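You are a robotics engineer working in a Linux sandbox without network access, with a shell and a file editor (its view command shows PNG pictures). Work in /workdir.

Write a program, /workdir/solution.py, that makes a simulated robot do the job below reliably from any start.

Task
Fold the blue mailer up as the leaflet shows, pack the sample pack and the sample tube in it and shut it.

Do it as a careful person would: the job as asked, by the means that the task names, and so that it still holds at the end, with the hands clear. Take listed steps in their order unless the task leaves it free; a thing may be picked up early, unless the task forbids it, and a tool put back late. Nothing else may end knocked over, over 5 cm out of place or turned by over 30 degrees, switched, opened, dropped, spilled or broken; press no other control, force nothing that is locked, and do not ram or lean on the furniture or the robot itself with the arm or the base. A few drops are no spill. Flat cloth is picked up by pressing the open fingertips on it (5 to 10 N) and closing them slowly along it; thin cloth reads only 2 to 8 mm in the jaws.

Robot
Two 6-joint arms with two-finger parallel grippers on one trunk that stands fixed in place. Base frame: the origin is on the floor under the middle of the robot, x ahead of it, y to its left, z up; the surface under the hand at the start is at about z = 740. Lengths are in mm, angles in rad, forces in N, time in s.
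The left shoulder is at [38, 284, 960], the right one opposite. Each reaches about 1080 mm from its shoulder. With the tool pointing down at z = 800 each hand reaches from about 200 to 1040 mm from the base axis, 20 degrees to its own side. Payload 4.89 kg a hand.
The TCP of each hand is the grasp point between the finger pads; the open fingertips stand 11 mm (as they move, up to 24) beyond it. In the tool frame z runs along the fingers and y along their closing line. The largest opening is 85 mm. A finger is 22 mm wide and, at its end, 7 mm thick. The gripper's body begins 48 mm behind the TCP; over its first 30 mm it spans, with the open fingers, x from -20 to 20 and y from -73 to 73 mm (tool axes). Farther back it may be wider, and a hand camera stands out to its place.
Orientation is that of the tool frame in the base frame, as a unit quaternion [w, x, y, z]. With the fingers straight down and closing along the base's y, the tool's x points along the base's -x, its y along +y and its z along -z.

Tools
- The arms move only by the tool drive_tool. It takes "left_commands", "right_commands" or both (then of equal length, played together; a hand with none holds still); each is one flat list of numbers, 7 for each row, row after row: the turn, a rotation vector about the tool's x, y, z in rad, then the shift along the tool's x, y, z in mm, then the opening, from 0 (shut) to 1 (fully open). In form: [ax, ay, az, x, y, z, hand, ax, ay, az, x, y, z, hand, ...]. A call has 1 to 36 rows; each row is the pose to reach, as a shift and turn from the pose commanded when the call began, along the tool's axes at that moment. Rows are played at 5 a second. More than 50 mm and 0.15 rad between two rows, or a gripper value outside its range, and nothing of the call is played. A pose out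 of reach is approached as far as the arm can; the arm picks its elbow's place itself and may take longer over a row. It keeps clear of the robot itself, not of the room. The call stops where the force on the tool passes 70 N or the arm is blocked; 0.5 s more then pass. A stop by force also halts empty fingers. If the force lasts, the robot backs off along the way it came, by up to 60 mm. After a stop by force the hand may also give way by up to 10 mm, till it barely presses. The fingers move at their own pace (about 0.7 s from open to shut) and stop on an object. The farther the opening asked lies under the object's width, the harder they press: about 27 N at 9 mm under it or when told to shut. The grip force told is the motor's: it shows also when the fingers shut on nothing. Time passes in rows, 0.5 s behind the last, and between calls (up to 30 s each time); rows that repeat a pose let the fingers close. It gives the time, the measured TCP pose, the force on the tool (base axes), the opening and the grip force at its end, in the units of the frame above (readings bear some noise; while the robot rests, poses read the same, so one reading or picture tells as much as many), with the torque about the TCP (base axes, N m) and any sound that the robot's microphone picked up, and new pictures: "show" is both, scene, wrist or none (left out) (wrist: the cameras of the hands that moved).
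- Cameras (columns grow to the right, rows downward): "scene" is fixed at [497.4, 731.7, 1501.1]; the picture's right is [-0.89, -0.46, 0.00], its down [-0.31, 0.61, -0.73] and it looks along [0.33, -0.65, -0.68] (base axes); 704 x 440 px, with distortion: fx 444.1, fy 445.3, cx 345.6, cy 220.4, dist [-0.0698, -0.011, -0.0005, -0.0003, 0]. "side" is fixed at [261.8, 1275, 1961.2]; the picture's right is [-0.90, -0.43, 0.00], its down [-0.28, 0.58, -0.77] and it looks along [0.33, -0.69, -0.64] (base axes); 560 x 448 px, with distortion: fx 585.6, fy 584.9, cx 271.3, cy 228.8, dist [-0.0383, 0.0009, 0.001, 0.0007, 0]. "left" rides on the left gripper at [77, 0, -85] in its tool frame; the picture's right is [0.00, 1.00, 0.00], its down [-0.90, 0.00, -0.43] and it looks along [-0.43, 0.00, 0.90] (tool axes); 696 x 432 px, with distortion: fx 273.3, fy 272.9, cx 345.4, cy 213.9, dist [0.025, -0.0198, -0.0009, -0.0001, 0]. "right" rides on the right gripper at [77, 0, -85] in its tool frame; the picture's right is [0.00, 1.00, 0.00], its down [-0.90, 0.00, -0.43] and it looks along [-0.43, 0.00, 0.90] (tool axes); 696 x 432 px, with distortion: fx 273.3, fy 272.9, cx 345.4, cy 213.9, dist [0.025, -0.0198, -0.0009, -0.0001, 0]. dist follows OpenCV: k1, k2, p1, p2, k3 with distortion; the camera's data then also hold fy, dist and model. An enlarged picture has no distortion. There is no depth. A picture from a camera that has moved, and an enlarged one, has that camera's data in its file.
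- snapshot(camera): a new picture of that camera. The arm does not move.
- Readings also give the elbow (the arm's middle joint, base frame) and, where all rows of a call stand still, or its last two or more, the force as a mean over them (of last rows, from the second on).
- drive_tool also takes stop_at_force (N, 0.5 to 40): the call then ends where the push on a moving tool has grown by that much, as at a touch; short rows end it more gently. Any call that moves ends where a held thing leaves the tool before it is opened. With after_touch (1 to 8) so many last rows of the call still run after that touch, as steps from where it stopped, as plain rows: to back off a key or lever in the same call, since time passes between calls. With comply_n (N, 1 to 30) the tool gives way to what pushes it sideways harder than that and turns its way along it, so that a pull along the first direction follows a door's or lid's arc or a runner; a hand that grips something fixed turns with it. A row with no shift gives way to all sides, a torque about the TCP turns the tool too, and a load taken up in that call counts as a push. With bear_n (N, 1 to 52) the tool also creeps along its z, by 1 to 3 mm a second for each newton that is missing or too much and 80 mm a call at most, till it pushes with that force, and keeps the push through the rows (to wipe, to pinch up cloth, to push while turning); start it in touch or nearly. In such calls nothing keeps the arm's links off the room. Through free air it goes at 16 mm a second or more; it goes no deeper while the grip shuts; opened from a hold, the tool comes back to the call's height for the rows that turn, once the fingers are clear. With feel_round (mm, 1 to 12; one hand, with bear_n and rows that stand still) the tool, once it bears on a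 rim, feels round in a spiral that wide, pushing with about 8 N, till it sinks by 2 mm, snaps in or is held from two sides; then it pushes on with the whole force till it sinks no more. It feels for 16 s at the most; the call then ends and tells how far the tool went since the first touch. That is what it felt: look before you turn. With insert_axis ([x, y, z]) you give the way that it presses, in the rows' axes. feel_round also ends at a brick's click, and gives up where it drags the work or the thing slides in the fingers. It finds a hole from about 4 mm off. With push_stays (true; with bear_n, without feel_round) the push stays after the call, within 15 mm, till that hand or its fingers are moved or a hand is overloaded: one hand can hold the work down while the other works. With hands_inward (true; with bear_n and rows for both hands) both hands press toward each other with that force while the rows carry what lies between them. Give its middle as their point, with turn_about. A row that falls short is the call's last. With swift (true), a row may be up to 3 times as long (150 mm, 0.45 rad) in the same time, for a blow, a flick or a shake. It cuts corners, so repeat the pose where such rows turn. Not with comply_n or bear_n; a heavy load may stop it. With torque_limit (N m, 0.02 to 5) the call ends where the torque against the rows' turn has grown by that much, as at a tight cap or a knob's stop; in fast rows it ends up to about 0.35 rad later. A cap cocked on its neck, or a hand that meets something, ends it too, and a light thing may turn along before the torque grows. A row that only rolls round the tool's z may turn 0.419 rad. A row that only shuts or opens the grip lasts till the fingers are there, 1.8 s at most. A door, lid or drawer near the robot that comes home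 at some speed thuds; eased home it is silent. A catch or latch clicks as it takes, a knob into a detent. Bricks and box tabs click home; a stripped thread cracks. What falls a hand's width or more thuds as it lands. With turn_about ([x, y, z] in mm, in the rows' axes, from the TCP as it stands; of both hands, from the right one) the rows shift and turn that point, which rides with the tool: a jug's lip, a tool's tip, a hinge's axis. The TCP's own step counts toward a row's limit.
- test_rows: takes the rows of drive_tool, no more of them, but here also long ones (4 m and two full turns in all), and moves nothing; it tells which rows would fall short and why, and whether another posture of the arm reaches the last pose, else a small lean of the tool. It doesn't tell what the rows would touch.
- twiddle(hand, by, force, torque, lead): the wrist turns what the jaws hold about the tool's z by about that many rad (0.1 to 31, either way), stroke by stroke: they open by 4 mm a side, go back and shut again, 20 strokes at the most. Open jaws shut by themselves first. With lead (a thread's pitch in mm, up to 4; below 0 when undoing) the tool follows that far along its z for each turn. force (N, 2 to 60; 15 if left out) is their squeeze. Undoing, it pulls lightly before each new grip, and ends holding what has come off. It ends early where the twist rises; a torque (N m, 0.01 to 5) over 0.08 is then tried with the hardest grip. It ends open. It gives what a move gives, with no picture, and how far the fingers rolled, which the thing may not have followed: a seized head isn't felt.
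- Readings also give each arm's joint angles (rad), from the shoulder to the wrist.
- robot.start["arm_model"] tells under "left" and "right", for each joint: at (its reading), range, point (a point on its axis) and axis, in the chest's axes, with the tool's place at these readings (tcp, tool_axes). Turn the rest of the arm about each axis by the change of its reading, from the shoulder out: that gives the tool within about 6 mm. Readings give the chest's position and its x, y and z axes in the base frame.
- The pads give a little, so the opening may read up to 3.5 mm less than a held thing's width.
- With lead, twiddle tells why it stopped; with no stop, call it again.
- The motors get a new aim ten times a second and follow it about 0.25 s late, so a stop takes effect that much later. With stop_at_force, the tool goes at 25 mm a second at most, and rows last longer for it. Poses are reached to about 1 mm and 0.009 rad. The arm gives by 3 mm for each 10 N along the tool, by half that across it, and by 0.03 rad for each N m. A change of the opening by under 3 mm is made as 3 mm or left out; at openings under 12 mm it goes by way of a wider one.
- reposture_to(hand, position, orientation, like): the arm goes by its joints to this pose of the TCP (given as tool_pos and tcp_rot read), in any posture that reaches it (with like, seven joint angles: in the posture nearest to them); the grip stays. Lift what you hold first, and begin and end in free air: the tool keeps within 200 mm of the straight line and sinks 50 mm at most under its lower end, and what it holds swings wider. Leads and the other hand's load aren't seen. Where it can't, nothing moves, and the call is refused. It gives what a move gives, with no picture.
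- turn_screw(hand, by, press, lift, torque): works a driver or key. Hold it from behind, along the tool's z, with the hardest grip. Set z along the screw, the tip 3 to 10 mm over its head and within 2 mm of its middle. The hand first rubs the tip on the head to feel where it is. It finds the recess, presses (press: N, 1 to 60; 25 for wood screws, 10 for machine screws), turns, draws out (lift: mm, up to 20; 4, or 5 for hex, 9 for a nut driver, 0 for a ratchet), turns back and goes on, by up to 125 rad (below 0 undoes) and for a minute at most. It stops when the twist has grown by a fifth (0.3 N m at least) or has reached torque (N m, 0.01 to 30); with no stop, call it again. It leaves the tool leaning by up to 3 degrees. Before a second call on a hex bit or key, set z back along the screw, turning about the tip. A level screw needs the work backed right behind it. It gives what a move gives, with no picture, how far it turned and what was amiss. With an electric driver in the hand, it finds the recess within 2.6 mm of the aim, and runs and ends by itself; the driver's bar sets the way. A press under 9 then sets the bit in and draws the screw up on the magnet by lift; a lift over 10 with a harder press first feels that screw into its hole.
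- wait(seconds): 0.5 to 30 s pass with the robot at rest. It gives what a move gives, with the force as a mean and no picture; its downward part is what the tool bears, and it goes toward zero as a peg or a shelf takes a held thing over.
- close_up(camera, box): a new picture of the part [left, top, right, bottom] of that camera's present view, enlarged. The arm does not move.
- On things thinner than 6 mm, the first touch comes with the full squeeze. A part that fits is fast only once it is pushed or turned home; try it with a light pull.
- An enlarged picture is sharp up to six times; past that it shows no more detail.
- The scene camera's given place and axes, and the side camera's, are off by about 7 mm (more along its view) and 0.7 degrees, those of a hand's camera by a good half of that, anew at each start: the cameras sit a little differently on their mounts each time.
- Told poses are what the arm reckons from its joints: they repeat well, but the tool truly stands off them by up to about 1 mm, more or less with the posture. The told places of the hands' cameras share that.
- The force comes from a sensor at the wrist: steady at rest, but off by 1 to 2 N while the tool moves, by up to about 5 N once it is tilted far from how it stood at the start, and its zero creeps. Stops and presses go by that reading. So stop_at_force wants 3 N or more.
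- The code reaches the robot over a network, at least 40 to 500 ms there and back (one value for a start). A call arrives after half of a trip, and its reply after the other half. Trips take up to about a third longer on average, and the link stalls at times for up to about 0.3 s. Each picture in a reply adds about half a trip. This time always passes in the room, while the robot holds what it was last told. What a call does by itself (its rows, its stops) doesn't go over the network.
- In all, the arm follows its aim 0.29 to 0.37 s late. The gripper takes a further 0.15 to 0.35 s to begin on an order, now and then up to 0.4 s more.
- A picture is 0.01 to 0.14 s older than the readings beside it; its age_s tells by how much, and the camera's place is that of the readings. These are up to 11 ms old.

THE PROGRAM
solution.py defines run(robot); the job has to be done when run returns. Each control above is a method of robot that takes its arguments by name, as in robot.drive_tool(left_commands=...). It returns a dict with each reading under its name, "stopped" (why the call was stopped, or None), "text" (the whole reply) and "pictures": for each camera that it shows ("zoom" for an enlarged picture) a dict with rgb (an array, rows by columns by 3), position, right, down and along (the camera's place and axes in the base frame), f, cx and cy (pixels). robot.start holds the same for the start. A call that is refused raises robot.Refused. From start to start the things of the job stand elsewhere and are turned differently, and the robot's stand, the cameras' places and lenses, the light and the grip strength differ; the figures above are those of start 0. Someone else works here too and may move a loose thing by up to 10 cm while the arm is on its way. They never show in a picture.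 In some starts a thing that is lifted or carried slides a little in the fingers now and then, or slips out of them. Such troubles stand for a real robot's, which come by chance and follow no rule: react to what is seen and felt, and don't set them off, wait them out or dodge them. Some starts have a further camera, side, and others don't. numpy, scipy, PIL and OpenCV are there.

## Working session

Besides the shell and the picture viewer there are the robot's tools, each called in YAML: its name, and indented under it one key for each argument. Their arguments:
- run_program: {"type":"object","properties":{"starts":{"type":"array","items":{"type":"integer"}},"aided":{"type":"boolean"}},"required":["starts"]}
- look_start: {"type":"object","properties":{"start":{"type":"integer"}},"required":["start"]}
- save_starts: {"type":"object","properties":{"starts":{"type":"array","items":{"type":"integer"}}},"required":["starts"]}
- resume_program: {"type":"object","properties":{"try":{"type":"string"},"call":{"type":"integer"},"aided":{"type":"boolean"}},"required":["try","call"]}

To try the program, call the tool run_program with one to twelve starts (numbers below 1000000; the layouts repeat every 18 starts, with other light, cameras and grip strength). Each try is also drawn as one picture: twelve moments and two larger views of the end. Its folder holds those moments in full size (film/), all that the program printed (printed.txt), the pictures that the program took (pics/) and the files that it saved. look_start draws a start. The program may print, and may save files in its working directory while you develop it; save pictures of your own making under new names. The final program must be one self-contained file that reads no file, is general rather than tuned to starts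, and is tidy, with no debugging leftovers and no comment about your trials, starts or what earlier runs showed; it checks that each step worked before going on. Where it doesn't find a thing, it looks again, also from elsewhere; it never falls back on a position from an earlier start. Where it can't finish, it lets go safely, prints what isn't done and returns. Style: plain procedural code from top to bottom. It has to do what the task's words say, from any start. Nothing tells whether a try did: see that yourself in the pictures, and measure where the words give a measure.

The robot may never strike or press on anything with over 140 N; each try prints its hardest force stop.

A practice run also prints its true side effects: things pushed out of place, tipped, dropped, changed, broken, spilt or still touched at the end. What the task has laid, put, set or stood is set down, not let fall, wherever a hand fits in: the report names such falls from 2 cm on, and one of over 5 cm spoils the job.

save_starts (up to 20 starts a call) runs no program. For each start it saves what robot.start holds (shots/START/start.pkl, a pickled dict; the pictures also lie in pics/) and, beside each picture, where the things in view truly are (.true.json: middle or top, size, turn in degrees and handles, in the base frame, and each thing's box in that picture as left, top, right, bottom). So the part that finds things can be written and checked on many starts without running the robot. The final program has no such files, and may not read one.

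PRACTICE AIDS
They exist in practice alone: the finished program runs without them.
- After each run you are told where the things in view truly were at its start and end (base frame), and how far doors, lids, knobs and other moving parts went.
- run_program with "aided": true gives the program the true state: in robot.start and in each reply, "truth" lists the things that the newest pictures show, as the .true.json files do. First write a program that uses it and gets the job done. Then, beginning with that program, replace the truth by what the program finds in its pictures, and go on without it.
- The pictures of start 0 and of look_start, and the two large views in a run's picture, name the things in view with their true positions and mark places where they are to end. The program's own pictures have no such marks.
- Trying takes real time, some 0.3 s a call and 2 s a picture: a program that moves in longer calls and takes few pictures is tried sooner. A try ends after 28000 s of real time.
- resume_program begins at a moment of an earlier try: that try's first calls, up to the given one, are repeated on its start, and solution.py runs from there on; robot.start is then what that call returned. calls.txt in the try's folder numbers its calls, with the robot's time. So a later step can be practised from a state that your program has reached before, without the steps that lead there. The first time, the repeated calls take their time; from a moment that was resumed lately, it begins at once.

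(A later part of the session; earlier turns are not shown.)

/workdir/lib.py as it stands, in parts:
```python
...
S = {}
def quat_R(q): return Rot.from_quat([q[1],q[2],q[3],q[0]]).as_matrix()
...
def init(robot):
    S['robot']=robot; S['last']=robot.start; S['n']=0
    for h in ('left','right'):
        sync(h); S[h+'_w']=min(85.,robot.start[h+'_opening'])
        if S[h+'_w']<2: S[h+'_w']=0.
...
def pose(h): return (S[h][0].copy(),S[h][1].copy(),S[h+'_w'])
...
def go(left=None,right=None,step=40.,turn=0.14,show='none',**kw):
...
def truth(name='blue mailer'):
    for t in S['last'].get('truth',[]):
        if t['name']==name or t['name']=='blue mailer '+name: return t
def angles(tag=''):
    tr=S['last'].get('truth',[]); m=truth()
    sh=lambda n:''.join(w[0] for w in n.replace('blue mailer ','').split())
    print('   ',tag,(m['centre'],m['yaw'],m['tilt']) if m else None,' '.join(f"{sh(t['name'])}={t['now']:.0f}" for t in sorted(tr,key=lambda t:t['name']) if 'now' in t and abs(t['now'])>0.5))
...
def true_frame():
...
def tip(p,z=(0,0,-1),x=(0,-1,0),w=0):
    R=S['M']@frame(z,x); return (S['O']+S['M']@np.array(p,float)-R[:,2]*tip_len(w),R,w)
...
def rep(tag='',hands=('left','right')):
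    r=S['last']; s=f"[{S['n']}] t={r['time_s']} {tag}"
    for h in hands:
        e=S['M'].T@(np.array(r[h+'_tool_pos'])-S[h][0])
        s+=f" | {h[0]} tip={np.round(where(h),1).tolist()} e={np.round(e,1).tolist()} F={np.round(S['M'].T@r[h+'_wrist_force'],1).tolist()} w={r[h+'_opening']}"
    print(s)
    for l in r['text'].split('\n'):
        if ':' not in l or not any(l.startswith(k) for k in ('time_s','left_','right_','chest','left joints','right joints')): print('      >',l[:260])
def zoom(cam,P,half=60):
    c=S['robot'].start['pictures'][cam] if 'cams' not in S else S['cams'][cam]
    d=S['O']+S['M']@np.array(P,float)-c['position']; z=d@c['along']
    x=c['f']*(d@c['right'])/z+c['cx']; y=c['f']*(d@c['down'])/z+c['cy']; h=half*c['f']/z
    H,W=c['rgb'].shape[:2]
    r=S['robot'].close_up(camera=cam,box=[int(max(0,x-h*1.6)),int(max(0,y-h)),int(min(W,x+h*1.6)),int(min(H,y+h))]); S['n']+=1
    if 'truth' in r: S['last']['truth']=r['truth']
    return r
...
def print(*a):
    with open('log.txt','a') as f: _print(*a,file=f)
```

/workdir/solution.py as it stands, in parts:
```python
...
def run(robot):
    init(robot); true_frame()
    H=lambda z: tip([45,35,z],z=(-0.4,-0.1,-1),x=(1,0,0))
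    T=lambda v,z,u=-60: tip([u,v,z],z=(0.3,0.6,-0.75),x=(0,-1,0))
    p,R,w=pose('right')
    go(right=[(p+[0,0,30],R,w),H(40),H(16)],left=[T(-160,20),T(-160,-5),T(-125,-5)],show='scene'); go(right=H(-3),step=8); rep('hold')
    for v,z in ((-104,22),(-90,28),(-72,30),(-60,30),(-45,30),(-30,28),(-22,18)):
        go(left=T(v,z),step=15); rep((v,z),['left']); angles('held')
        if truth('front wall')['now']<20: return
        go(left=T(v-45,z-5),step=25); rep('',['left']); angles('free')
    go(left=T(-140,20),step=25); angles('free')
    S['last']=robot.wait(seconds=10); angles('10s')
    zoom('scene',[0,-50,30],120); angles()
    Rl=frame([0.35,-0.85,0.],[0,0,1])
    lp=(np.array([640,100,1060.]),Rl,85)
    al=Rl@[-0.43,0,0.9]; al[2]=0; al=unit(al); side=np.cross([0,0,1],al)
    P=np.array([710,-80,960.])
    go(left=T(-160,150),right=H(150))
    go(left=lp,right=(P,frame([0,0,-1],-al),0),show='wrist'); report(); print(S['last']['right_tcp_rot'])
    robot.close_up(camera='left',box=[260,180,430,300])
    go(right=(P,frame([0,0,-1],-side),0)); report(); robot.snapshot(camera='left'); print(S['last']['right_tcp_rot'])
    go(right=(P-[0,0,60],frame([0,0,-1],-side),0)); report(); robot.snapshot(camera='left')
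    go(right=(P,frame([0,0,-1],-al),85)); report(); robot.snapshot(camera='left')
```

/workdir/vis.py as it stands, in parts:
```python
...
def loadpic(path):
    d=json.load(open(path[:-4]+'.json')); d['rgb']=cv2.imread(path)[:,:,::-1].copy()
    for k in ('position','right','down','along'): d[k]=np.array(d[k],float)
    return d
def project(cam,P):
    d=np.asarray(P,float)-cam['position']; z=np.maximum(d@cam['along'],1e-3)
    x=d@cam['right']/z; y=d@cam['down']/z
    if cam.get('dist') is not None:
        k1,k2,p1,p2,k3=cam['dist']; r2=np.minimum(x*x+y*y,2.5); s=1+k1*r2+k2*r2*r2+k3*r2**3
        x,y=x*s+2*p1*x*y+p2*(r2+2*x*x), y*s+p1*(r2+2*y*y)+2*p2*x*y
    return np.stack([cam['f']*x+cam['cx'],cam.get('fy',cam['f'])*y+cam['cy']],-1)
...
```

resume_program:
  try: "010_start16"
  call: 15
  aided: true

```text
start 16: the program ran to its end; ended at 39 s after 5 calls; force stops 0; side effects: sm box is still touched; picture: runs/011_start16/film.png
truly, at the start (base frame, mm): blue mailer middle [704.0, 94.0, 741.0], turned -87.0 degrees; sample pack middle [906.0, 374.0, 749.0], turned 177.0 degrees; blue mailer inside top [708.0, 94.0, 743.0], turned -87.0 degrees; sample tube middle [719.0, -324.0, 748.0], turned -150.0 degrees; blue mailer left inner wall middle [691.0, 298.0, 741.0], turned to 0.0 degrees (shut 90.0, open 0.0); blue mailer left wall top middle [694.0, 263.0, 741.0], turned to 0.0 degrees (shut 90.0, open 0.0); blue mailer left outer wall middle [696.0, 229.0, 741.0], turned to 0.0 degrees (shut 90.0, open 0.0); blue mailer right inner wall middle [716.0, -110.0, 741.0], turned to 0.0 degrees (shut 90.0, open 0.0); blue mailer right front ear middle [620.0, -39.0, 741.0], turned to -0.0 degrees (shut 90.0, open 0.0); blue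 mailer left front ear middle [605.0, 215.0, 741.0], turned to -0.0 degrees (shut 90.0, open 0.0); blue mailer right wall top middle [714.0, -76.0, 741.0], turned to 0.0 degrees (shut 90.0, open 0.0); blue mailer left back ear middle [788.0, 227.0, 741.0], turned to 0.0 degrees (shut 90.0, open 0.0); blue mailer right outer wall middle [712.0, -41.0, 741.0], turned to 0.0 degrees (shut 90.0, open 0.0); blue mailer left lid wing middle [882.0, 220.0, 741.0], turned to 0.0 degrees (shut 90.0, open 0.0); blue mailer right back ear middle [803.0, -28.0, 741.0], turned to 0.0 degrees (shut 90.0, open 0.0); blue mailer front wall middle [611.0, 88.0, 741.0], turned to 0.0 degrees (shut 90.0, open 0.0)
truly, at the end (base frame, mm): blue mailer middle [697.0, 94.0, 741.0], turned -93.0 degrees; sample pack middle [906.0, 374.0, 749.0], turned 177.0 degrees; blue mailer inside top [701.0, 94.0, 743.0], turned -93.0 degrees; sample tube middle [719.0, -324.0, 748.0], turned -150.0 degrees; blue mailer front wall middle [605.0, 99.0, 749.0], turned to 13.3 degrees (shut 90.0, open 0.0); blue mailer left front ear middle [612.0, 226.0, 748.0], turned to -0.0 degrees (shut 90.0, open 0.0); blue mailer back wall middle [790.0, 90.0, 742.0], turned to 0.0 degrees (shut 90.0, open 0.0); blue mailer right outer wall middle [691.0, -40.0, 742.0], turned to 0.5 degrees (shut 90.0, open 0.0); blue mailer right back ear middle [783.0, -37.0, 742.0], turned to 0.8 degrees (shut 90.0, open 0.0); blue mailer right wall top middle [689.0, -75.0, 742.0], turned to -0.0 degrees (shut 90.0, open 0.0); blue mailer left outer wall middle [703.0, 229.0, 742.0], turned to 0.0 degrees (shut 90.0, open 0.0); blue mailer right front ear middle [600.0, -29.0, 748.0], turned to -0.0 degrees (shut 90.0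, open 0.0); blue mailer right inner wall middle [688.0, -109.0, 742.0], turned to -0.0 degrees (shut 90.0, open 0.0); blue mailer lid middle [881.0, 86.0, 742.0], turned to -0.0 degrees (shut 90.0, open 0.0); blue mailer left wall top middle [705.0, 264.0, 742.0], turned to -0.0 degrees (shut 90.0, open 0.0); blue mailer right lid wing middle [877.0, -29.0, 742.0], turned to 0.7 degrees (shut 90.0, open 0.0)
truly, parts that move: blue mailer left inner wall turns from 90 (shut) to 0 (open) degrees: 0 at the start, 0 to 0 on the way, 0 at the end; blue mailer left wall top turns from 90 (shut) to 0 (open) degrees: 0 at the start, 0 to 0 on the way, -0 at the end; blue mailer left outer wall turns from 90 (shut) to 0 (open) degrees: 0 at the start, 0 to 0 on the way, 0 at the end; blue mailer right inner wall turns from 90 (shut) to 0 (open) degrees: 0 at the start, 0 to 0 on the way, -0 at the end; blue mailer right front ear turns from 90 (shut) to 0 (open) degrees: -0 at the start, -0 to -0 on the way, -0 at the end; blue mailer left front ear turns from 90 (shut) to 0 (open) degrees: -0 at the start, -0 to -0 on the way, -0 at the end; blue mailer right wall top turns from 90 (shut) to 0 (open) degrees: 0 at the start, 0 to 0 on the way, -0 at the end; blue mailer left back ear turns from 90 (shut) to 0 (open) degrees: 0 at the start, 0 to 0 on the way, 0 at the end
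```

```bash
cd /workdir; cat $(ls -d runs/* | tail -1)/log.txt | cut -c1-180; ls $(ls -d runs/* | tail -1)/pics | grep png
```

```text
[2] t=34.2 hold | l tip=[-59.8, -125.3, -4.1] e=[0.2, -0.3, 0.8] F=[-0.1, 1.5, -1.1] w=0.0 | r tip=[44.6, 34.6, 6.1] e=[-0.5, -0.4, 9.1] F=[1.6, -5.2, 18.6] w=0.0
[3] t=35.6 (-104, 22) | l tip=[-59.9, -105.5, 21.7] e=[0.2, -1.4, -0.3] F=[-2.4, -2.2, -3.2] w=0.0
    held ([697.0, 95.0, 743.0], -93.0, 1) bw=1 fw=36 rbe=1 rlw=1
[4] t=36.8  | l tip=[-59.5, -148.8, 18.0] e=[0.6, 0.1, 0.9] F=[-0.5, 2.1, -1.1] w=0.0
    free ([697.0, 94.0, 741.0], -93.0, 0) fw=14 rbe=1 rlw=1
[5] t=38.5 (-90, 28) | l tip=[-59.9, -89.6, 28.9] e=[0.2, 0.4, 0.8] F=[-0.1, 1.3, -0.7] w=0.0
    held ([697.0, 94.0, 741.0], -93.0, 0) fw=13 rbe=1 rlw=1
021_scene.png
```

```bash
cd /workdir; python3 - <<'E'
s=open('/workdir/solution.py').read()
a=s.index("    H=lambda"); b=s.index("    zoom('scene'")
s=s[:a]+'''    H=lambda z: tip([15,30,z],z=(-0.4,-0.1,-1),x=(1,0,0))
    T=lambda v,z,u=-20: tip([u,v,z],z=(0.2,0.7,-0.7),x=(0,-1,0))
    def A(th,r=48):
        a=np.radians(th); v=-61.4-r*np.cos(a)-1.5*np.sin(a); z=1.5+r*np.sin(a)-1.5*np.cos(a)
        if th<=135: return T(v-7.8,z-7.8)
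        return T(v+7.8,z+7.8)
    p,R,w=pose('right')
    go(right=[(p+[0,0,30],R,w),H(40),H(16)],left=[T(-170,20),T(-170,-2),T(-138,-2)],show='scene'); go(right=H(-4),step=8); rep('hold')
    lo=10
    for th in (45,60,75,90,110,130,150,168):
        go(left=[A(a,58 if a<25 else 50) for a in np.linspace(max(lo,12),th,max(2,int((th-lo)/12)))],step=15); rep(th); angles('held')
        if truth('front wall')['now']<20: return
        lo=max(12,th*0.3)
        go(left=[A(a,58 if a<25 else 50) for a in np.linspace(th,lo,max(2,int((th-lo)/15)))][1:],step=25); rep('',['left']); angles('free')
        true_frame()
    S['last']=robot.wait(seconds=10); angles('10s')
'''+s[b:]
open('/workdir/solution.py','w').write(s)
E
```

```text
(no output)
```

resume_program:
  try: "010_start16"
  call: 15
  aided: true

```text
start 16: the program crashed; ended at 76 s after 19 calls; force stops 0; side effects: sm box is still touched; picture: runs/012_start16/film.png
truly, at the start (base frame, mm): blue mailer middle [704.0, 94.0, 741.0], turned -87.0 degrees; sample pack middle [906.0, 374.0, 749.0], turned 177.0 degrees; blue mailer inside top [708.0, 94.0, 743.0], turned -87.0 degrees; sample tube middle [719.0, -324.0, 748.0], turned -150.0 degrees; blue mailer left inner wall middle [691.0, 298.0, 741.0], turned to 0.0 degrees (shut 90.0, open 0.0); blue mailer left wall top middle [694.0, 263.0, 741.0], turned to 0.0 degrees (shut 90.0, open 0.0); blue mailer left outer wall middle [696.0, 229.0, 741.0], turned to 0.0 degrees (shut 90.0, open 0.0); blue mailer right inner wall middle [716.0, -110.0, 741.0], turned to 0.0 degrees (shut 90.0, open 0.0); blue mailer right front ear middle [620.0, -39.0, 741.0], turned to -0.0 degrees (shut 90.0, open 0.0); blue mailer left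 front ear middle [605.0, 215.0, 741.0], turned to -0.0 degrees (shut 90.0, open 0.0); blue mailer right wall top middle [714.0, -76.0, 741.0], turned to 0.0 degrees (shut 90.0, open 0.0); blue mailer left back ear middle [788.0, 227.0, 741.0], turned to 0.0 degrees (shut 90.0, open 0.0); blue mailer right outer wall middle [712.0, -41.0, 741.0], turned to 0.0 degrees (shut 90.0, open 0.0); blue mailer left lid wing middle [882.0, 220.0, 741.0], turned to 0.0 degrees (shut 90.0, open 0.0); blue mailer right back ear middle [803.0, -28.0, 741.0], turned to 0.0 degrees (shut 90.0, open 0.0); blue mailer front wall middle [611.0, 88.0, 741.0], turned to 0.0 degrees (shut 90.0, open 0.0)
truly, at the end (base frame, mm): blue mailer middle [700.0, 94.0, 741.0], turned -93.0 degrees; sample pack middle [906.0, 374.0, 749.0], turned 177.0 degrees; blue mailer inside top [704.0, 94.0, 743.0], turned -93.0 degrees; sample tube middle [719.0, -324.0, 748.0], turned -150.0 degrees; blue mailer front wall middle [633.0, 98.0, 772.0], turned to 79.3 degrees (shut 90.0, open 0.0); blue mailer back wall middle [793.0, 89.0, 742.0], turned to 0.0 degrees (shut 90.0, open 0.0); blue mailer left front ear middle [630.0, 224.0, 769.0], turned to -24.1 degrees (shut 90.0, open 0.0); blue mailer right outer wall middle [692.0, -40.0, 742.0], turned to 0.1 degrees (shut 90.0, open 0.0); blue mailer right back ear middle [784.0, -38.0, 742.0], turned to 0.8 degrees (shut 90.0, open 0.0); blue mailer right front ear middle [615.0, -26.0, 769.0], turned to -24.1 degrees (shut 90.0, open 0.0); blue mailer right wall top middle [690.0, -75.0, 742.0], turned to 0.0 degrees (shut 90.0, open 0.0); blue mailer lid middle [885.0, 83.0, 742.0], turned to -0.0 degrees (shut 90.0, open 0.0); blue mailer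 left outer wall middle [709.0, 229.0, 742.0], turned to 0.1 degrees (shut 90.0, open 0.0); blue mailer left back ear middle [800.0, 216.0, 742.0], turned to 0.0 degrees (shut 90.0, open 0.0); blue mailer right lid wing middle [879.0, -32.0, 742.0], turned to 0.7 degrees (shut 90.0, open 0.0); blue mailer right inner wall middle [688.0, -109.0, 742.0], turned to 0.0 degrees (shut 90.0, open 0.0)
truly, parts that move: blue mailer left inner wall turns from 90 (shut) to 0 (open) degrees: 0 at the start, 0 to 0 on the way, 0 at the end; blue mailer left wall top turns from 90 (shut) to 0 (open) degrees: 0 at the start, 0 to 0 on the way, -0 at the end; blue mailer left outer wall turns from 90 (shut) to 0 (open) degrees: 0 at the start, 0 to 0.1 on the way, 0.1 at the end; blue mailer right inner wall turns from 90 (shut) to 0 (open) degrees: 0 at the start, 0 to 0 on the way, 0 at the end; blue mailer right front ear turns from 90 (shut) to 0 (open) degrees: -0 at the start, -33.8 to -0 on the way, -24.1 at the end; blue mailer left front ear turns from 90 (shut) to 0 (open) degrees: -0 at the start, -33.8 to -0 on the way, -24.1 at the end; blue mailer right wall top turns from 90 (shut) to 0 (open) degrees: 0 at the start, 0 to 0 on the way, 0 at the end; blue mailer left back ear turns from 90 (shut) to 0 (open) degrees: 0 at the start, 0 to 0 on the way, 0 at the end
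Traceback (most recent call last):
  File "solution.py", line 22, in run
    zoom('scene',[0,-50,30],120); angles()
    ~~~~^^^^^^^^^^^^^^^^^^^^^^^^
  File "/workdir/lib.py", line 91, in zoom
    c=S['robot'].start['pictures'][cam] if 'cams' not in S else S['cams'][cam]
      ~~~~~~~~~~~~~~~~~~~~~~~~~~~~^^^^^
KeyError: 'scene'
```

```bash
cd /workdir; cat $(ls -d runs/* | tail -1)/log.txt | cut -c1-170; ls $(ls -d runs/* | tail -1)/pics | grep png
```

```text
[2] t=34.2 hold | l tip=[-19.7, -138.4, -1.4] e=[0.4, -0.3, 0.6] F=[-0.0, 2.2, -1.1] w=0.0 | r tip=[15.0, 30.1, 6.1] e=[-0.0, 0.1, 10.1] F=[2.3, -6.3, 20.9] w=0.0
[3] t=35.8 45 | l tip=[-20.2, -107.0, 27.4] e=[-0.2, -1.3, -0.5] F=[0.3, -2.1, -3.1] w=0.0 | r tip=[14.9, 32.2, 6.4] e=[-0.0, 2.0, 10.4] F=[0.7, 0.0, 20.0] w=0.0
    held ([695.0, 94.0, 742.0], -92.0, 0) fw=42 rbe=1 rlw=1
[4] t=37.0  | l tip=[-19.5, -125.8, 5.9] e=[0.5, 0.1, 0.1] F=[0.1, 2.6, -1.3] w=0.0
    free ([696.0, 94.0, 741.0], -92.0, 0) fw=18 rbe=1 rlw=1
[5] t=38.8 60 | l tip=[-19.9, -97.3, 34.7] e=[0.2, -1.7, -1.4] F=[0.9, -1.4, -4.8] w=0.0 | r tip=[15.4, 29.6, 6.5] e=[-0.2, 2.2, 10.5] F=[0.1, 0.4, 19.9] w=0.0
    held ([696.0, 94.0, 742.0], -92.0, 0) fw=57 rbe=1 rlw=1
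[6] t=40.1  | l tip=[-19.6, -125.1, 10.3] e=[0.5, -0.3, 0.1] F=[0.1, 2.1, -0.8] w=0.0
    free ([696.0, 94.0, 741.0], -92.0, 0) fw=26 rbe=1 rlw=1
[7] t=42.3 75 | l tip=[-19.5, -84.5, 40.5] e=[0.6, -0.8, -1.0] F=[-0.1, -1.4, -1.5] w=0.0 | r tip=[15.3, 29.8, 6.5] e=[-0.2, 2.3, 10.5] F=[0.1, 0.8, 19.8] w=0.0
    held ([696.0, 94.0, 742.0], -92.0, 0) fw=73 rbe=1 rlw=1
[8] t=43.6  | l tip=[-20.0, -123.5, 15.0] e=[0.1, -0.2, 0.6] F=[-0.1, 2.4, -0.7] w=0.0
    free ([696.0, 94.0, 741.0], -92.0, 0) fw=34 rbe=1 rlw=1
[9] t=45.6 90 | l tip=[-20.2, -71.1, 43.5] e=[-0.1, -0.3, -0.1] F=[0.5, -2.0, -3.1] w=0.0 | r tip=[15.3, 29.9, 6.4] e=[-0.2, 2.4, 10.4] F=[-0.0, 0.6, 20.0] w=0.0
    held ([696.0, 94.0, 742.0], -92.0, 0) fw=89 rbe=1 rlw=1
[10] t=47.0  | l tip=[-20.0, -113.9, 15.5] e=[0.1, 0.5, 0.6] F=[-0.6, 2.7, -0.4] w=0.0
    free ([696.0, 94.0, 741.0], -92.0, 0) fw=43 rbe=1 rlw=1
[11] t=48.9 110 | l tip=[-19.7, -54.5, 41.7] e=[0.4, -0.9, 0.6] F=[0.6, -2.5, -1.7] w=0.0 | r tip=[15.3, 29.9, 6.4] e=[-0.2, 2.4, 10.4] F=[-0.1, 1.1, 19.6] w=0.0
    held ([696.0, 94.0, 741.0], -92.0, 0) fw=109 rbe=1 rlw=1
[12] t=50.5  | l tip=[-19.6, -112.2, 20.1] e=[0.6, -0.3, 0.4] F=[0.1, 2.8, -0.7] w=0.0
    free ([696.0, 94.0, 741.0], -92.0, 0) fw=53 rbe=1 rlw=1
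[13] t=52.9 130 | l tip=[-19.7, -39.2, 33.7] e=[0.4, -1.0, 0.7] F=[0.7, -2.3, 0.1] w=0.0 | r tip=[15.3, 29.9, 6.4] e=[-0.2, 2.4, 10.4] F=[0.1, 1.1, 19.8] w=0.0
    held ([696.0, 94.0, 741.0], -92.0, 0) fw=129 rbe=1 rlw=1
[14] t=54.7  | l tip=[-19.9, -109.0, 24.2] e=[0.3, -0.0, 0.3] F=[-0.4, 2.9, -1.0] w=0.0
    free ([696.0, 94.0, 741.0], -92.0, 0) fw=64 rbe=1 rlw=1
[15] t=57.5 150 | l tip=[-19.9, -13.9, 39.0] e=[0.2, -2.8, 3.5] F=[-1.5, -7.9, 6.3] w=0.0 | r tip=[15.8, 30.5, 6.4] e=[0.3, 2.9, 10.4] F=[1.1, 4.5, 17.9] w=0.0
    held ([698.0, 94.0, 741.0], -93.0, 0) fw=142 lfe=-14 rbe=1 rfe=-14 rlw=1
[16] t=59.6  | l tip=[-19.4, -105.5, 27.7] e=[0.8, 0.1, -0.2] F=[0.2, 2.3, -1.4] w=0.0
    free ([698.0, 94.0, 741.0], -93.0, 0) fw=73 lfe=-3 rbe=1 rfe=-3 rlw=1
[17] t=62.6 168 | l tip=[-19.8, -10.3, 33.3] e=[0.1, -5.3, 12.1] F=[-4.0, -16.1, 24.6] w=0.0 | r tip=[15.5, 29.4, 6.4] e=[0.4, 3.5, 10.4] F=[1.3, 7.2, 16.5] w=0.0
    held ([701.0, 94.0, 741.0], -93.0, 0) fw=150 lfe=-34 rbe=1 rfe=-34 rlw=1
[18] t=64.8  | l tip=[-19.6, -101.8, 31.8] e=[0.4, 0.4, 0.4] F=[-0.0, 2.9, -0.4] w=0.0
    free ([701.0, 94.0, 741.0], -93.0, 0) fw=79 lfe=-24 rbe=1 rfe=-24 rlw=1
    10s ([700.0, 94.0, 741.0], -93.0, 0) fw=79 lfe=-24 rbe=1 rfe=-24 rlw=1
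022_scene.png
```

```bash
cd /workdir
python3 - <<'E'
s=open('/workdir/solution.py').read()
a=s.index("    lo=10"); b=s.index("    Rl=frame")
s=s[:a]+'''    for th,hold in ((130,0),(130,0),(130,20)):
        go(left=[A(a,58 if a<25 else 50) for a in np.linspace(12 if truth('front wall')['now']<20 else 50,th,8)],step=25); rep(th,['left']); angles('held')
        if hold:
            for k in range(2): S['last']=robot.wait(seconds=hold/2); rep('wait',['left'])
        go(left=[A(a,50) for a in (100,75,50)],step=25); rep('',['left']); angles('free')
    true_frame()
    th=np.radians(72); sv=np.array([0,-np.cos(th),np.sin(th)]); nv=np.array([0,np.sin(th),np.cos(th)])
    def E(a,b,w=50,s=35):
        return tip(np.array([-100-a,-61.4,1.5])+s*sv+(b-w/2)*nv,z=-sv,x=(-1,0,0),w=w)
    go(left=[T(-150,60),E(40,-26,s=70),E(40,-26)]); rep('ear start',['left'])
    for a,b in ((38,15),(15,32),(-25,36)):
        go(left=E(a,b),step=15); rep((a,b),['left']); angles()
    for b,w in ((20,24),(10,12),(3,0)):
        go(left=[E(-25,b,w)]*3,step=15); rep((b,w),['left']); angles(); print(S['last']['left_grasp_force'])
    go(left=[E(-25,20,40)]*3+[E(-25,20,40,s=80)],step=25,show='scene'); rep('',['left']); angles('free')
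'''+s[b:]
s=s.replace("go(left=T(-160,150),right=H(150))","go(left=T(-160,150,-120),right=H(150))")
open('/workdir/solution.py','w').write(s)
E
```

```text
(no output)
```

resume_program:
  try: "010_start16"
  call: 15
  aided: true

```text
start 16: the program ran to its end; ended at 100 s after 27 calls; force stops 0; side effects: none; picture: runs/013_start16/film.png
truly, at the start (base frame, mm): blue mailer middle [704.0, 94.0, 741.0], turned -87.0 degrees; sample pack middle [906.0, 374.0, 749.0], turned 177.0 degrees; blue mailer inside top [708.0, 94.0, 743.0], turned -87.0 degrees; sample tube middle [719.0, -324.0, 748.0], turned -150.0 degrees; blue mailer left inner wall middle [691.0, 298.0, 741.0], turned to 0.0 degrees (shut 90.0, open 0.0); blue mailer left wall top middle [694.0, 263.0, 741.0], turned to 0.0 degrees (shut 90.0, open 0.0); blue mailer left outer wall middle [696.0, 229.0, 741.0], turned to 0.0 degrees (shut 90.0, open 0.0); blue mailer right inner wall middle [716.0, -110.0, 741.0], turned to 0.0 degrees (shut 90.0, open 0.0); blue mailer right front ear middle [620.0, -39.0, 741.0], turned to -0.0 degrees (shut 90.0, open 0.0); blue mailer left front ear middle [605.0, 215.0, 741.0], turned to -0.0 degrees (shut 90.0, open 0.0); blue mailer right wall top middle [714.0, -76.0, 741.0], turned to 0.0 degrees (shut 90.0, open 0.0); blue mailer left back ear middle [788.0, 227.0, 741.0], turned to 0.0 degrees (shut 90.0, open 0.0); blue mailer right outer wall middle [712.0, -41.0, 741.0], turned to 0.0 degrees (shut 90.0, open 0.0); blue mailer left lid wing middle [882.0, 220.0, 741.0], turned to 0.0 degrees (shut 90.0, open 0.0); blue mailer right back ear middle [803.0, -28.0, 741.0], turned to 0.0 degrees (shut 90.0, open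 0.0); blue mailer front wall middle [611.0, 88.0, 741.0], turned to 0.0 degrees (shut 90.0, open 0.0)
truly, at the end (base frame, mm): blue mailer middle [697.0, 75.0, 741.0], turned -84.0 degrees; sample pack middle [906.0, 374.0, 749.0], turned 177.0 degrees; blue mailer inside top [701.0, 75.0, 743.0], turned -84.0 degrees; sample tube middle [719.0, -324.0, 748.0], turned -150.0 degrees; blue mailer right front ear middle [642.0, -60.0, 771.0], turned to -0.8 degrees (shut 90.0, open 0.0); blue mailer right wall top middle [716.0, -94.0, 742.0], turned to 0.2 degrees (shut 90.0, open 0.0); blue mailer right outer wall middle [712.0, -60.0, 742.0], turned to 0.5 degrees (shut 90.0, open 0.0); blue mailer right inner wall middle [719.0, -128.0, 743.0], turned to -0.0 degrees (shut 90.0, open 0.0); blue mailer right back ear middle [802.0, -42.0, 742.0], turned to 1.3 degrees (shut 90.0, open 0.0); blue mailer front wall middle [628.0, 67.0, 772.0], turned to 74.8 degrees (shut 90.0, open 0.0); blue mailer back wall middle [790.0, 85.0, 742.0], turned to 0.0 degrees (shut 90.0, open 0.0); blue mailer right lid wing middle [894.0, -20.0, 742.0], turned to 1.4 degrees (shut 90.0, open 0.0); blue mailer left front ear middle [619.0, 194.0, 772.0], turned to 9.9 degrees (shut 90.0, open 0.0); blue mailer lid middle [880.0, 95.0, 742.0], turned to -0.0 degrees (shut 90.0, open 0.0); blue mailer left outer wall middle [682.0, 209.0, 742.0], turned to 0.0 degrees (shut 90.0, open 0.0); blue mailer left wall top middle [678.0, 243.0, 742.0], turned to 1.2 degrees (shut 90.0, open 0.0)
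truly, parts that move: blue mailer left inner wall turns from 90 (shut) to 0 (open) degrees: 0 at the start, 0 to 0.2 on the way, 0.2 at the end; blue mailer left wall top turns from 90 (shut) to 0 (open) degrees: 0 at the start, 0 to 5.9 on the way, 1.2 at the end; blue mailer left outer wall turns from 90 (shut) to 0 (open) degrees: 0 at the start, -7.8 to 0 on the way, 0 at the end; blue mailer right inner wall turns from 90 (shut) to 0 (open) degrees: 0 at the start, 0 to 0 on the way, -0 at the end; blue mailer right front ear turns from 90 (shut) to 0 (open) degrees: -0 at the start, -0.8 to -0 on the way, -0.8 at the end; blue mailer left front ear turns from 90 (shut) to 0 (open) degrees: -0 at the start, -0 to 25.1 on the way, 9.9 at the end; blue mailer right wall top turns from 90 (shut) to 0 (open) degrees: 0 at the start, 0 to 0.2 on the way, 0.2 at the end; blue mailer left back ear turns from 90 (shut) to 0 (open) degrees: 0 at the start, 0 to 0 on the way, 0 at the end
```

```bash
cd /workdir; cat $(ls -d runs/* | tail -1)/log.txt | cut -c1-120; ls $(ls -d runs/* | tail -1)/pics | grep png; for g in egl osmesa; do MUJOCO_GL=$g python3 -c "
import mujoco
m=mujoco.MjModel.from_xml_string('<mujoco><worldbody><geom size=\"1\"/></worldbody></mujoco>'); r=mujoco.Renderer(m); print('$g ok')" 2>&1 | tail -1; done
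```

```text
[2] t=34.2 hold | l tip=[-19.5, -138.2, -1.5] e=[0.6, -0.2, 0.5] F=[-0.2, 2.4, -1.5] w=0.0 | r tip=[14.8, 30.0, 6.2] e=[
[3] t=36.6 130 | l tip=[-19.3, -38.8, 34.9] e=[0.7, -0.6, 1.9] F=[1.5, -1.0, 0.8] w=0.0
    held ([696.0, 94.0, 741.0], -92.0, 0) fw=125 rbe=1 rlw=1
[4] t=38.1  | l tip=[-20.0, -102.4, 32.3] e=[0.1, 0.1, 1.3] F=[0.1, 2.4, -1.1] w=0.0
    free ([696.0, 94.0, 741.0], -92.0, 0) fw=62 rbe=1 rlw=1
[5] t=40.5 130 | l tip=[-19.7, -39.0, 34.5] e=[0.3, -0.8, 1.5] F=[1.7, -0.7, 1.3] w=0.0
    held ([696.0, 94.0, 741.0], -92.0, 0) fw=125 rbe=1 rlw=1
[6] t=42.1  | l tip=[-19.7, -102.2, 31.2] e=[0.4, 0.3, 0.2] F=[-0.4, 2.3, -1.1] w=0.0
    free ([696.0, 94.0, 741.0], -92.0, 0) fw=66 rbe=1 rlw=1
[7] t=44.5 130 | l tip=[-19.7, -38.4, 34.0] e=[0.3, -0.2, 1.0] F=[1.6, 0.1, 1.3] w=0.0
    held ([696.0, 94.0, 741.0], -92.0, 0) fw=126 rbe=1 rlw=1
[7] t=55.1 wait | l tip=[-19.8, -38.3, 33.9] e=[0.2, -0.1, 0.9] F=[1.6, 0.4, 1.2] w=0.0
[7] t=65.7 wait | l tip=[-20.0, -38.4, 33.8] e=[0.0, -0.2, 0.8] F=[0.7, 1.3, 1.6] w=0.0
[8] t=67.3  | l tip=[-19.9, -102.5, 31.5] e=[0.2, -0.0, 0.5] F=[-0.3, 2.9, -0.5] w=0.0
    free ([696.0, 94.0, 741.0], -92.0, 0) fw=75 rbe=1 rlw=1
[9] t=71.3 ear start | l tip=[-139.9, -121.2, 20.0] e=[0.2, -0.6, 0.9] F=[0.7, 0.4, -0.1] w=50.0
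[10] t=72.7 (38, 15) | l tip=[-137.7, -82.7, 31.9] e=[0.3, -1.0, 0.3] F=[-0.6, -0.8, -1.3] w=49.6
     ([696.0, 94.0, 741.0], -92.0, 0) fw=94 lfe=18 rbe=1
[11] t=73.8 (15, 32) | l tip=[-117.3, -66.3, 38.9] e=[-2.1, -0.7, 1.6] F=[-7.4, -4.8, 0.7] w=51.6
     ([696.0, 93.0, 744.0], -92.0, 1) fw=104 lfe=25 low=-5 lwt=4 rbe=1 row=2
[12] t=75.8 (-25, 36) | l tip=[-80.8, -63.6, 39.3] e=[-5.6, -1.7, 0.6] F=[-19.4, -6.6, 1.2] w=53.2
     ([700.0, 75.0, 745.0], -85.0, 2) fw=110 lfe=24 low=-8 lwt=6 rbe=2 rfe=-1 row=2
[13] t=78.1 (20, 24) | l tip=[-79.7, -64.5, 41.6] e=[-4.6, 0.1, 4.1] F=[-17.4, -5.1, 7.6] w=28.0
     ([699.0, 74.0, 742.0], -85.0, 1) fw=100 lfe=23 low=-2 lwt=2 rbe=1 rfe=-1 row=1
0.0
[14] t=79.5 (10, 12) | l tip=[-79.1, -68.2, 40.8] e=[-4.1, 0.2, 4.4] F=[-14.6, -2.7, 7.9] w=24.0
     ([699.0, 74.0, 741.0], -85.0, 0) fw=95 lfe=23 lwt=1 rbe=1 rfe=-1 row=1
15.7
[15] t=80.9 (3, 0) | l tip=[-78.9, -68.4, 40.8] e=[-3.9, 0.7, 5.0] F=[-15.3, -1.9, 9.7] w=24.0
     ([699.0, 74.0, 741.0], -85.0, 0) fw=95 lfe=21 lwt=1 rbe=1 rfe=-1 row=1
14.9
[16] t=83.3  | l tip=[-74.3, -86.7, 78.1] e=[0.8, -0.3, -0.1] F=[-0.1, 1.0, -0.6] w=44.8
    free ([698.0, 73.0, 741.0], -84.0, 0) fw=75 lfe=10 lwt=1 rbe=1 rfe=-1 row=1
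[18] t=91.5  | l p=[640.0, 99.6, 1059.6] e=[0.0, -0.4, -0.4] F=[3.4, 1.6, -2.7] w=85.2 | r p=[710.3, -80.2, 959.1] e=[0.
[0.0, 0.556, 0.831, 0.002]
[19] t=95.1  | l p=[639.8, 99.7, 1059.9] e=[-0.2, -0.3, -0.1] F=[3.3, 1.5, -2.5] w=85.2 | r p=[710.5, -80.1, 959.7] e=[0
[-0.001, -0.195, 0.981, 0.002]
[20] t=96.5  | l p=[639.7, 99.7, 1059.9] e=[-0.3, -0.3, -0.1] F=[2.9, 1.7, -2.0] w=85.2 | r p=[710.5, -80.2, 899.8] e=[0
[21] t=99.9  | l p=[639.9, 99.7, 1059.8] e=[-0.1, -0.3, -0.2] F=[3.1, 1.7, -2.3] w=85.2 | r p=[710.5, -80.0, 960.1] e=[0
022_scene.png
045_scene.png
047_left.png
047_right.png
049_zoom.png
051_left.png
053_left.png
056_left.png
AttributeError: 'NoneType' object has no attribute 'eglQueryString'
AttributeError: 'NoneType' object has no attribute 'glGetError'
```

```bash
cd /workdir
cat > tmp1.py <<'E'
from vis import *
from lib import quat_R
def rect(name,P,q,ax,off=0):
    cam=loadpic('runs/013_start16/pics/'+name); R=quat_R(q); res=2.5
    a=np.arange(-120,120,1/res); z=np.arange(-260,40,1/res)
    G=np.array(P)+a[None,:,None]*R[:,ax]+z[:,None,None]*R[:,2]+off*R[:,1-ax]
    p=project(cam,G).astype(np.float32); im=cv2.remap(cam['rgb'],p[...,0],p[...,1],cv2.INTER_CUBIC)[:,:,::-1]
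    im=(255*(im/255.)**0.55).astype(np.uint8).copy()
    for u in range(-120,120,20):
        x=int((u+120)*res); cv2.putText(im,str(u),(x-10,12),0,0.35,(0,0,255),1)
        for v in range(-260,40,20): cv2.circle(im,(x,int((v+260)*res)),1,(0,255,255),-1)
    for v in range(-260,40,20): cv2.putText(im,str(v),(2,int((v+260)*res)+4),0,0.35,(0,0,255),1)
    return im
A=rect('047_left.png',[710.3,-80.2,959.1],[0,.556,.831,.002],1)
B=rect('053_left.png',[710.5,-80.2,899.8],[-0.001,-0.195,0.981,0.002],0)
C=rect('056_left.png',[710.5,-80,960.1],[0,.556,.831,.002],1)
cv2.imwrite('/tmp/a.png',np.hstack([A,B,C]))
E
python3 tmp1.py
```

```text
(no output)
```

View /tmp/a.png

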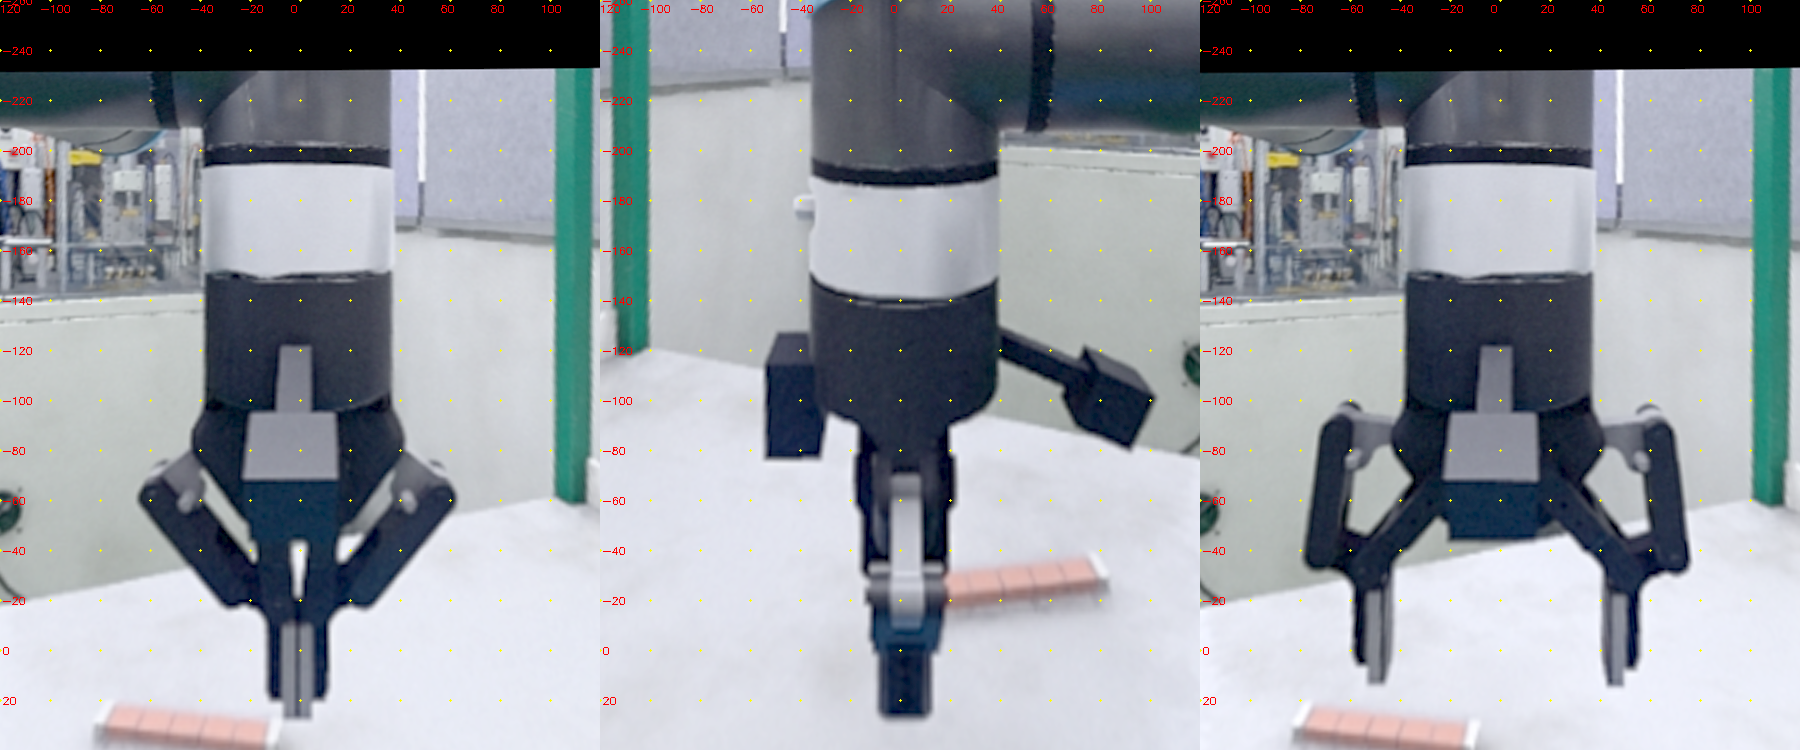

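```bash
cd /workdir
cat > solution.py <<'E'
import sys, os, time
sys.path.insert(0,'/workdir')
from lib import *
def run(robot):
    init(robot); true_frame()
    H=lambda z: tip([15,30,z],z=(-0.4,-0.1,-1),x=(1,0,0))
    T=lambda v,z,u=-20: tip([u,v,z],z=(0.2,0.7,-0.7),x=(0,-1,0))
    def A(th,r=48):
        a=np.radians(th); v=-61.4-r*np.cos(a)-1.5*np.sin(a); z=1.5+r*np.sin(a)-1.5*np.cos(a)
        return T(v-7.8,z-7.8)
    p,R,w=pose('right')
    go(right=[(p+[0,0,30],R,w),H(40),H(16)],left=[T(-170,20),T(-170,-2),T(-138,-2)],show='scene'); go(right=H(-4),step=8); rep('hold')
    true_frame()
    for th,hold in ((137,8),(137,0),(137,0),(137,20),(137,30),(137,0)):
        go(left=[A(a,58 if a<25 else 50) for a in np.linspace(12 if truth('front wall')['now']<20 else 60,th,6)],step=25); rep(th,['left']); angles('held')
        if hold: S['last']=robot.wait(seconds=hold); rep('wait',['left'])
        go(left=[A(a,50) for a in (100,75,55)],step=25); rep('',['left']); angles('free')
    true_frame()
    K=lambda z: tip([20,-42.5,z],z=(-0.3,0,-1),x=(0,-1,0))
    th=np.radians(85); sv=np.array([0,-np.cos(th),np.sin(th)]); nv=np.array([0,np.sin(th),np.cos(th)])
    def E(a,b,w=50,s=33):
        return tip(np.array([-100-a,-61.4,1.5])+s*sv+(b-w/2)*nv,z=-sv,x=(-1,0,0),w=w)
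    go(left=[T(-150,60),E(40,-36,s=70),E(40,-36)],right=[H(90),K(90),K(15)]); go(right=K(-4),step=8); rep('ear start'); angles()
    for a,b in ((38,15),(15,32),(-25,36)):
        go(left=E(a,b),step=15); rep((a,b),['left']); angles()
    if truth('left front ear')['now']<80: return
    for b,w in ((20,24),(10,12),(3,0)):
        go(left=[E(-25,b,w)]*3,step=15); rep((b,w),['left']); angles(); print(S['last']['left_grasp_force'])
    go(left=[E(-25,20,40)]*3+[E(-25,20,40,s=80)],step=25,show='scene'); rep('',['left']); angles('free')
    S['last']=robot.wait(seconds=10); angles('10s')
E
```

```text
(no output)
```

resume_program:
  try: "010_start16"
  call: 15
  aided: true

```text
start 16: the program ran to its end; ended at 143 s after 27 calls; force stops 0; side effects: sm box is still touched; picture: runs/014_start16/film.png
truly, at the start (base frame, mm): blue mailer middle [704.0, 94.0, 741.0], turned -87.0 degrees; sample pack middle [906.0, 374.0, 749.0], turned 177.0 degrees; blue mailer inside top [708.0, 94.0, 743.0], turned -87.0 degrees; sample tube middle [719.0, -324.0, 748.0], turned -150.0 degrees; blue mailer left inner wall middle [691.0, 298.0, 741.0], turned to 0.0 degrees (shut 90.0, open 0.0); blue mailer left wall top middle [694.0, 263.0, 741.0], turned to 0.0 degrees (shut 90.0, open 0.0); blue mailer left outer wall middle [696.0, 229.0, 741.0], turned to 0.0 degrees (shut 90.0, open 0.0); blue mailer right inner wall middle [716.0, -110.0, 741.0], turned to 0.0 degrees (shut 90.0, open 0.0); blue mailer right front ear middle [620.0, -39.0, 741.0], turned to -0.0 degrees (shut 90.0, open 0.0); blue mailer left front ear middle [605.0, 215.0, 741.0], turned to -0.0 degrees (shut 90.0, open 0.0); blue mailer right wall top middle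 [714.0, -76.0, 741.0], turned to 0.0 degrees (shut 90.0, open 0.0); blue mailer left back ear middle [788.0, 227.0, 741.0], turned to 0.0 degrees (shut 90.0, open 0.0); blue mailer right outer wall middle [712.0, -41.0, 741.0], turned to 0.0 degrees (shut 90.0, open 0.0); blue mailer left lid wing middle [882.0, 220.0, 741.0], turned to 0.0 degrees (shut 90.0, open 0.0); blue mailer right back ear middle [803.0, -28.0, 741.0], turned to 0.0 degrees (shut 90.0, open 0.0); blue mailer front wall middle [611.0, 88.0, 741.0], turned to 0.0 degrees (shut 90.0, open 0.0)
truly, at the end (base frame, mm): blue mailer middle [696.0, 93.0, 741.0], turned -92.0 degrees; sample pack middle [906.0, 374.0, 749.0], turned 177.0 degrees; blue mailer inside top [700.0, 93.0, 743.0], turned -92.0 degrees; sample tube middle [719.0, -324.0, 748.0], turned -150.0 degrees; blue mailer front wall middle [625.0, 96.0, 771.0], turned to 72.3 degrees (shut 90.0, open 0.0); blue mailer left front ear middle [656.0, 192.0, 779.0], turned to 95.1 degrees (shut 90.0, open 0.0); blue mailer right front ear middle [621.0, -31.0, 770.0], turned to -0.1 degrees (shut 90.0, open 0.0); blue mailer right outer wall middle [691.0, -42.0, 742.0], turned to 0.1 degrees (shut 90.0, open 0.0); blue mailer left outer wall middle [702.0, 228.0, 742.0], turned to 0.0 degrees (shut 90.0, open 0.0); blue mailer back wall middle [789.0, 89.0, 741.0], turned to -0.0 degrees (shut 90.0, open 0.0); blue mailer right wall top middle [690.0, -77.0, 742.0], turned to -0.0 degrees (shut 90.0, open 0.0); blue mailer left wall top middle [703.0, 263.0, 742.0], turned to -0.0 degrees (shut 90.0, open 0.0); blue mailer right back ear middle [783.0, -38.0, 742.0], turned to 0.8 degrees (shut 90.0, open 0.0); blue mailer left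 inner wall middle [705.0, 297.0, 742.0], turned to -0.0 degrees (shut 90.0, open 0.0); blue mailer right inner wall middle [688.0, -111.0, 742.0], turned to -0.0 degrees (shut 90.0, open 0.0); blue mailer left back ear middle [793.0, 217.0, 742.0], turned to 0.0 degrees (shut 90.0, open 0.0)
truly, parts that move: blue mailer left inner wall turns from 90 (shut) to 0 (open) degrees: 0 at the start, 0 to 0 on the way, -0 at the end; blue mailer left wall top turns from 90 (shut) to 0 (open) degrees: 0 at the start, 0 to 0 on the way, -0 at the end; blue mailer left outer wall turns from 90 (shut) to 0 (open) degrees: 0 at the start, 0 to 0 on the way, 0 at the end; blue mailer right inner wall turns from 90 (shut) to 0 (open) degrees: 0 at the start, 0 to 0 on the way, -0 at the end; blue mailer right front ear turns from 90 (shut) to 0 (open) degrees: -0 at the start, -0.1 to -0 on the way, -0.1 at the end; blue mailer left front ear turns from 90 (shut) to 0 (open) degrees: -0 at the start, -0 to 172 on the way, 95.1 at the end; blue mailer right wall top turns from 90 (shut) to 0 (open) degrees: 0 at the start, 0 to 0 on the way, -0 at the end; blue mailer left back ear turns from 90 (shut) to 0 (open) degrees: 0 at the start, 0 to 0 on the way, 0 at the end
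```

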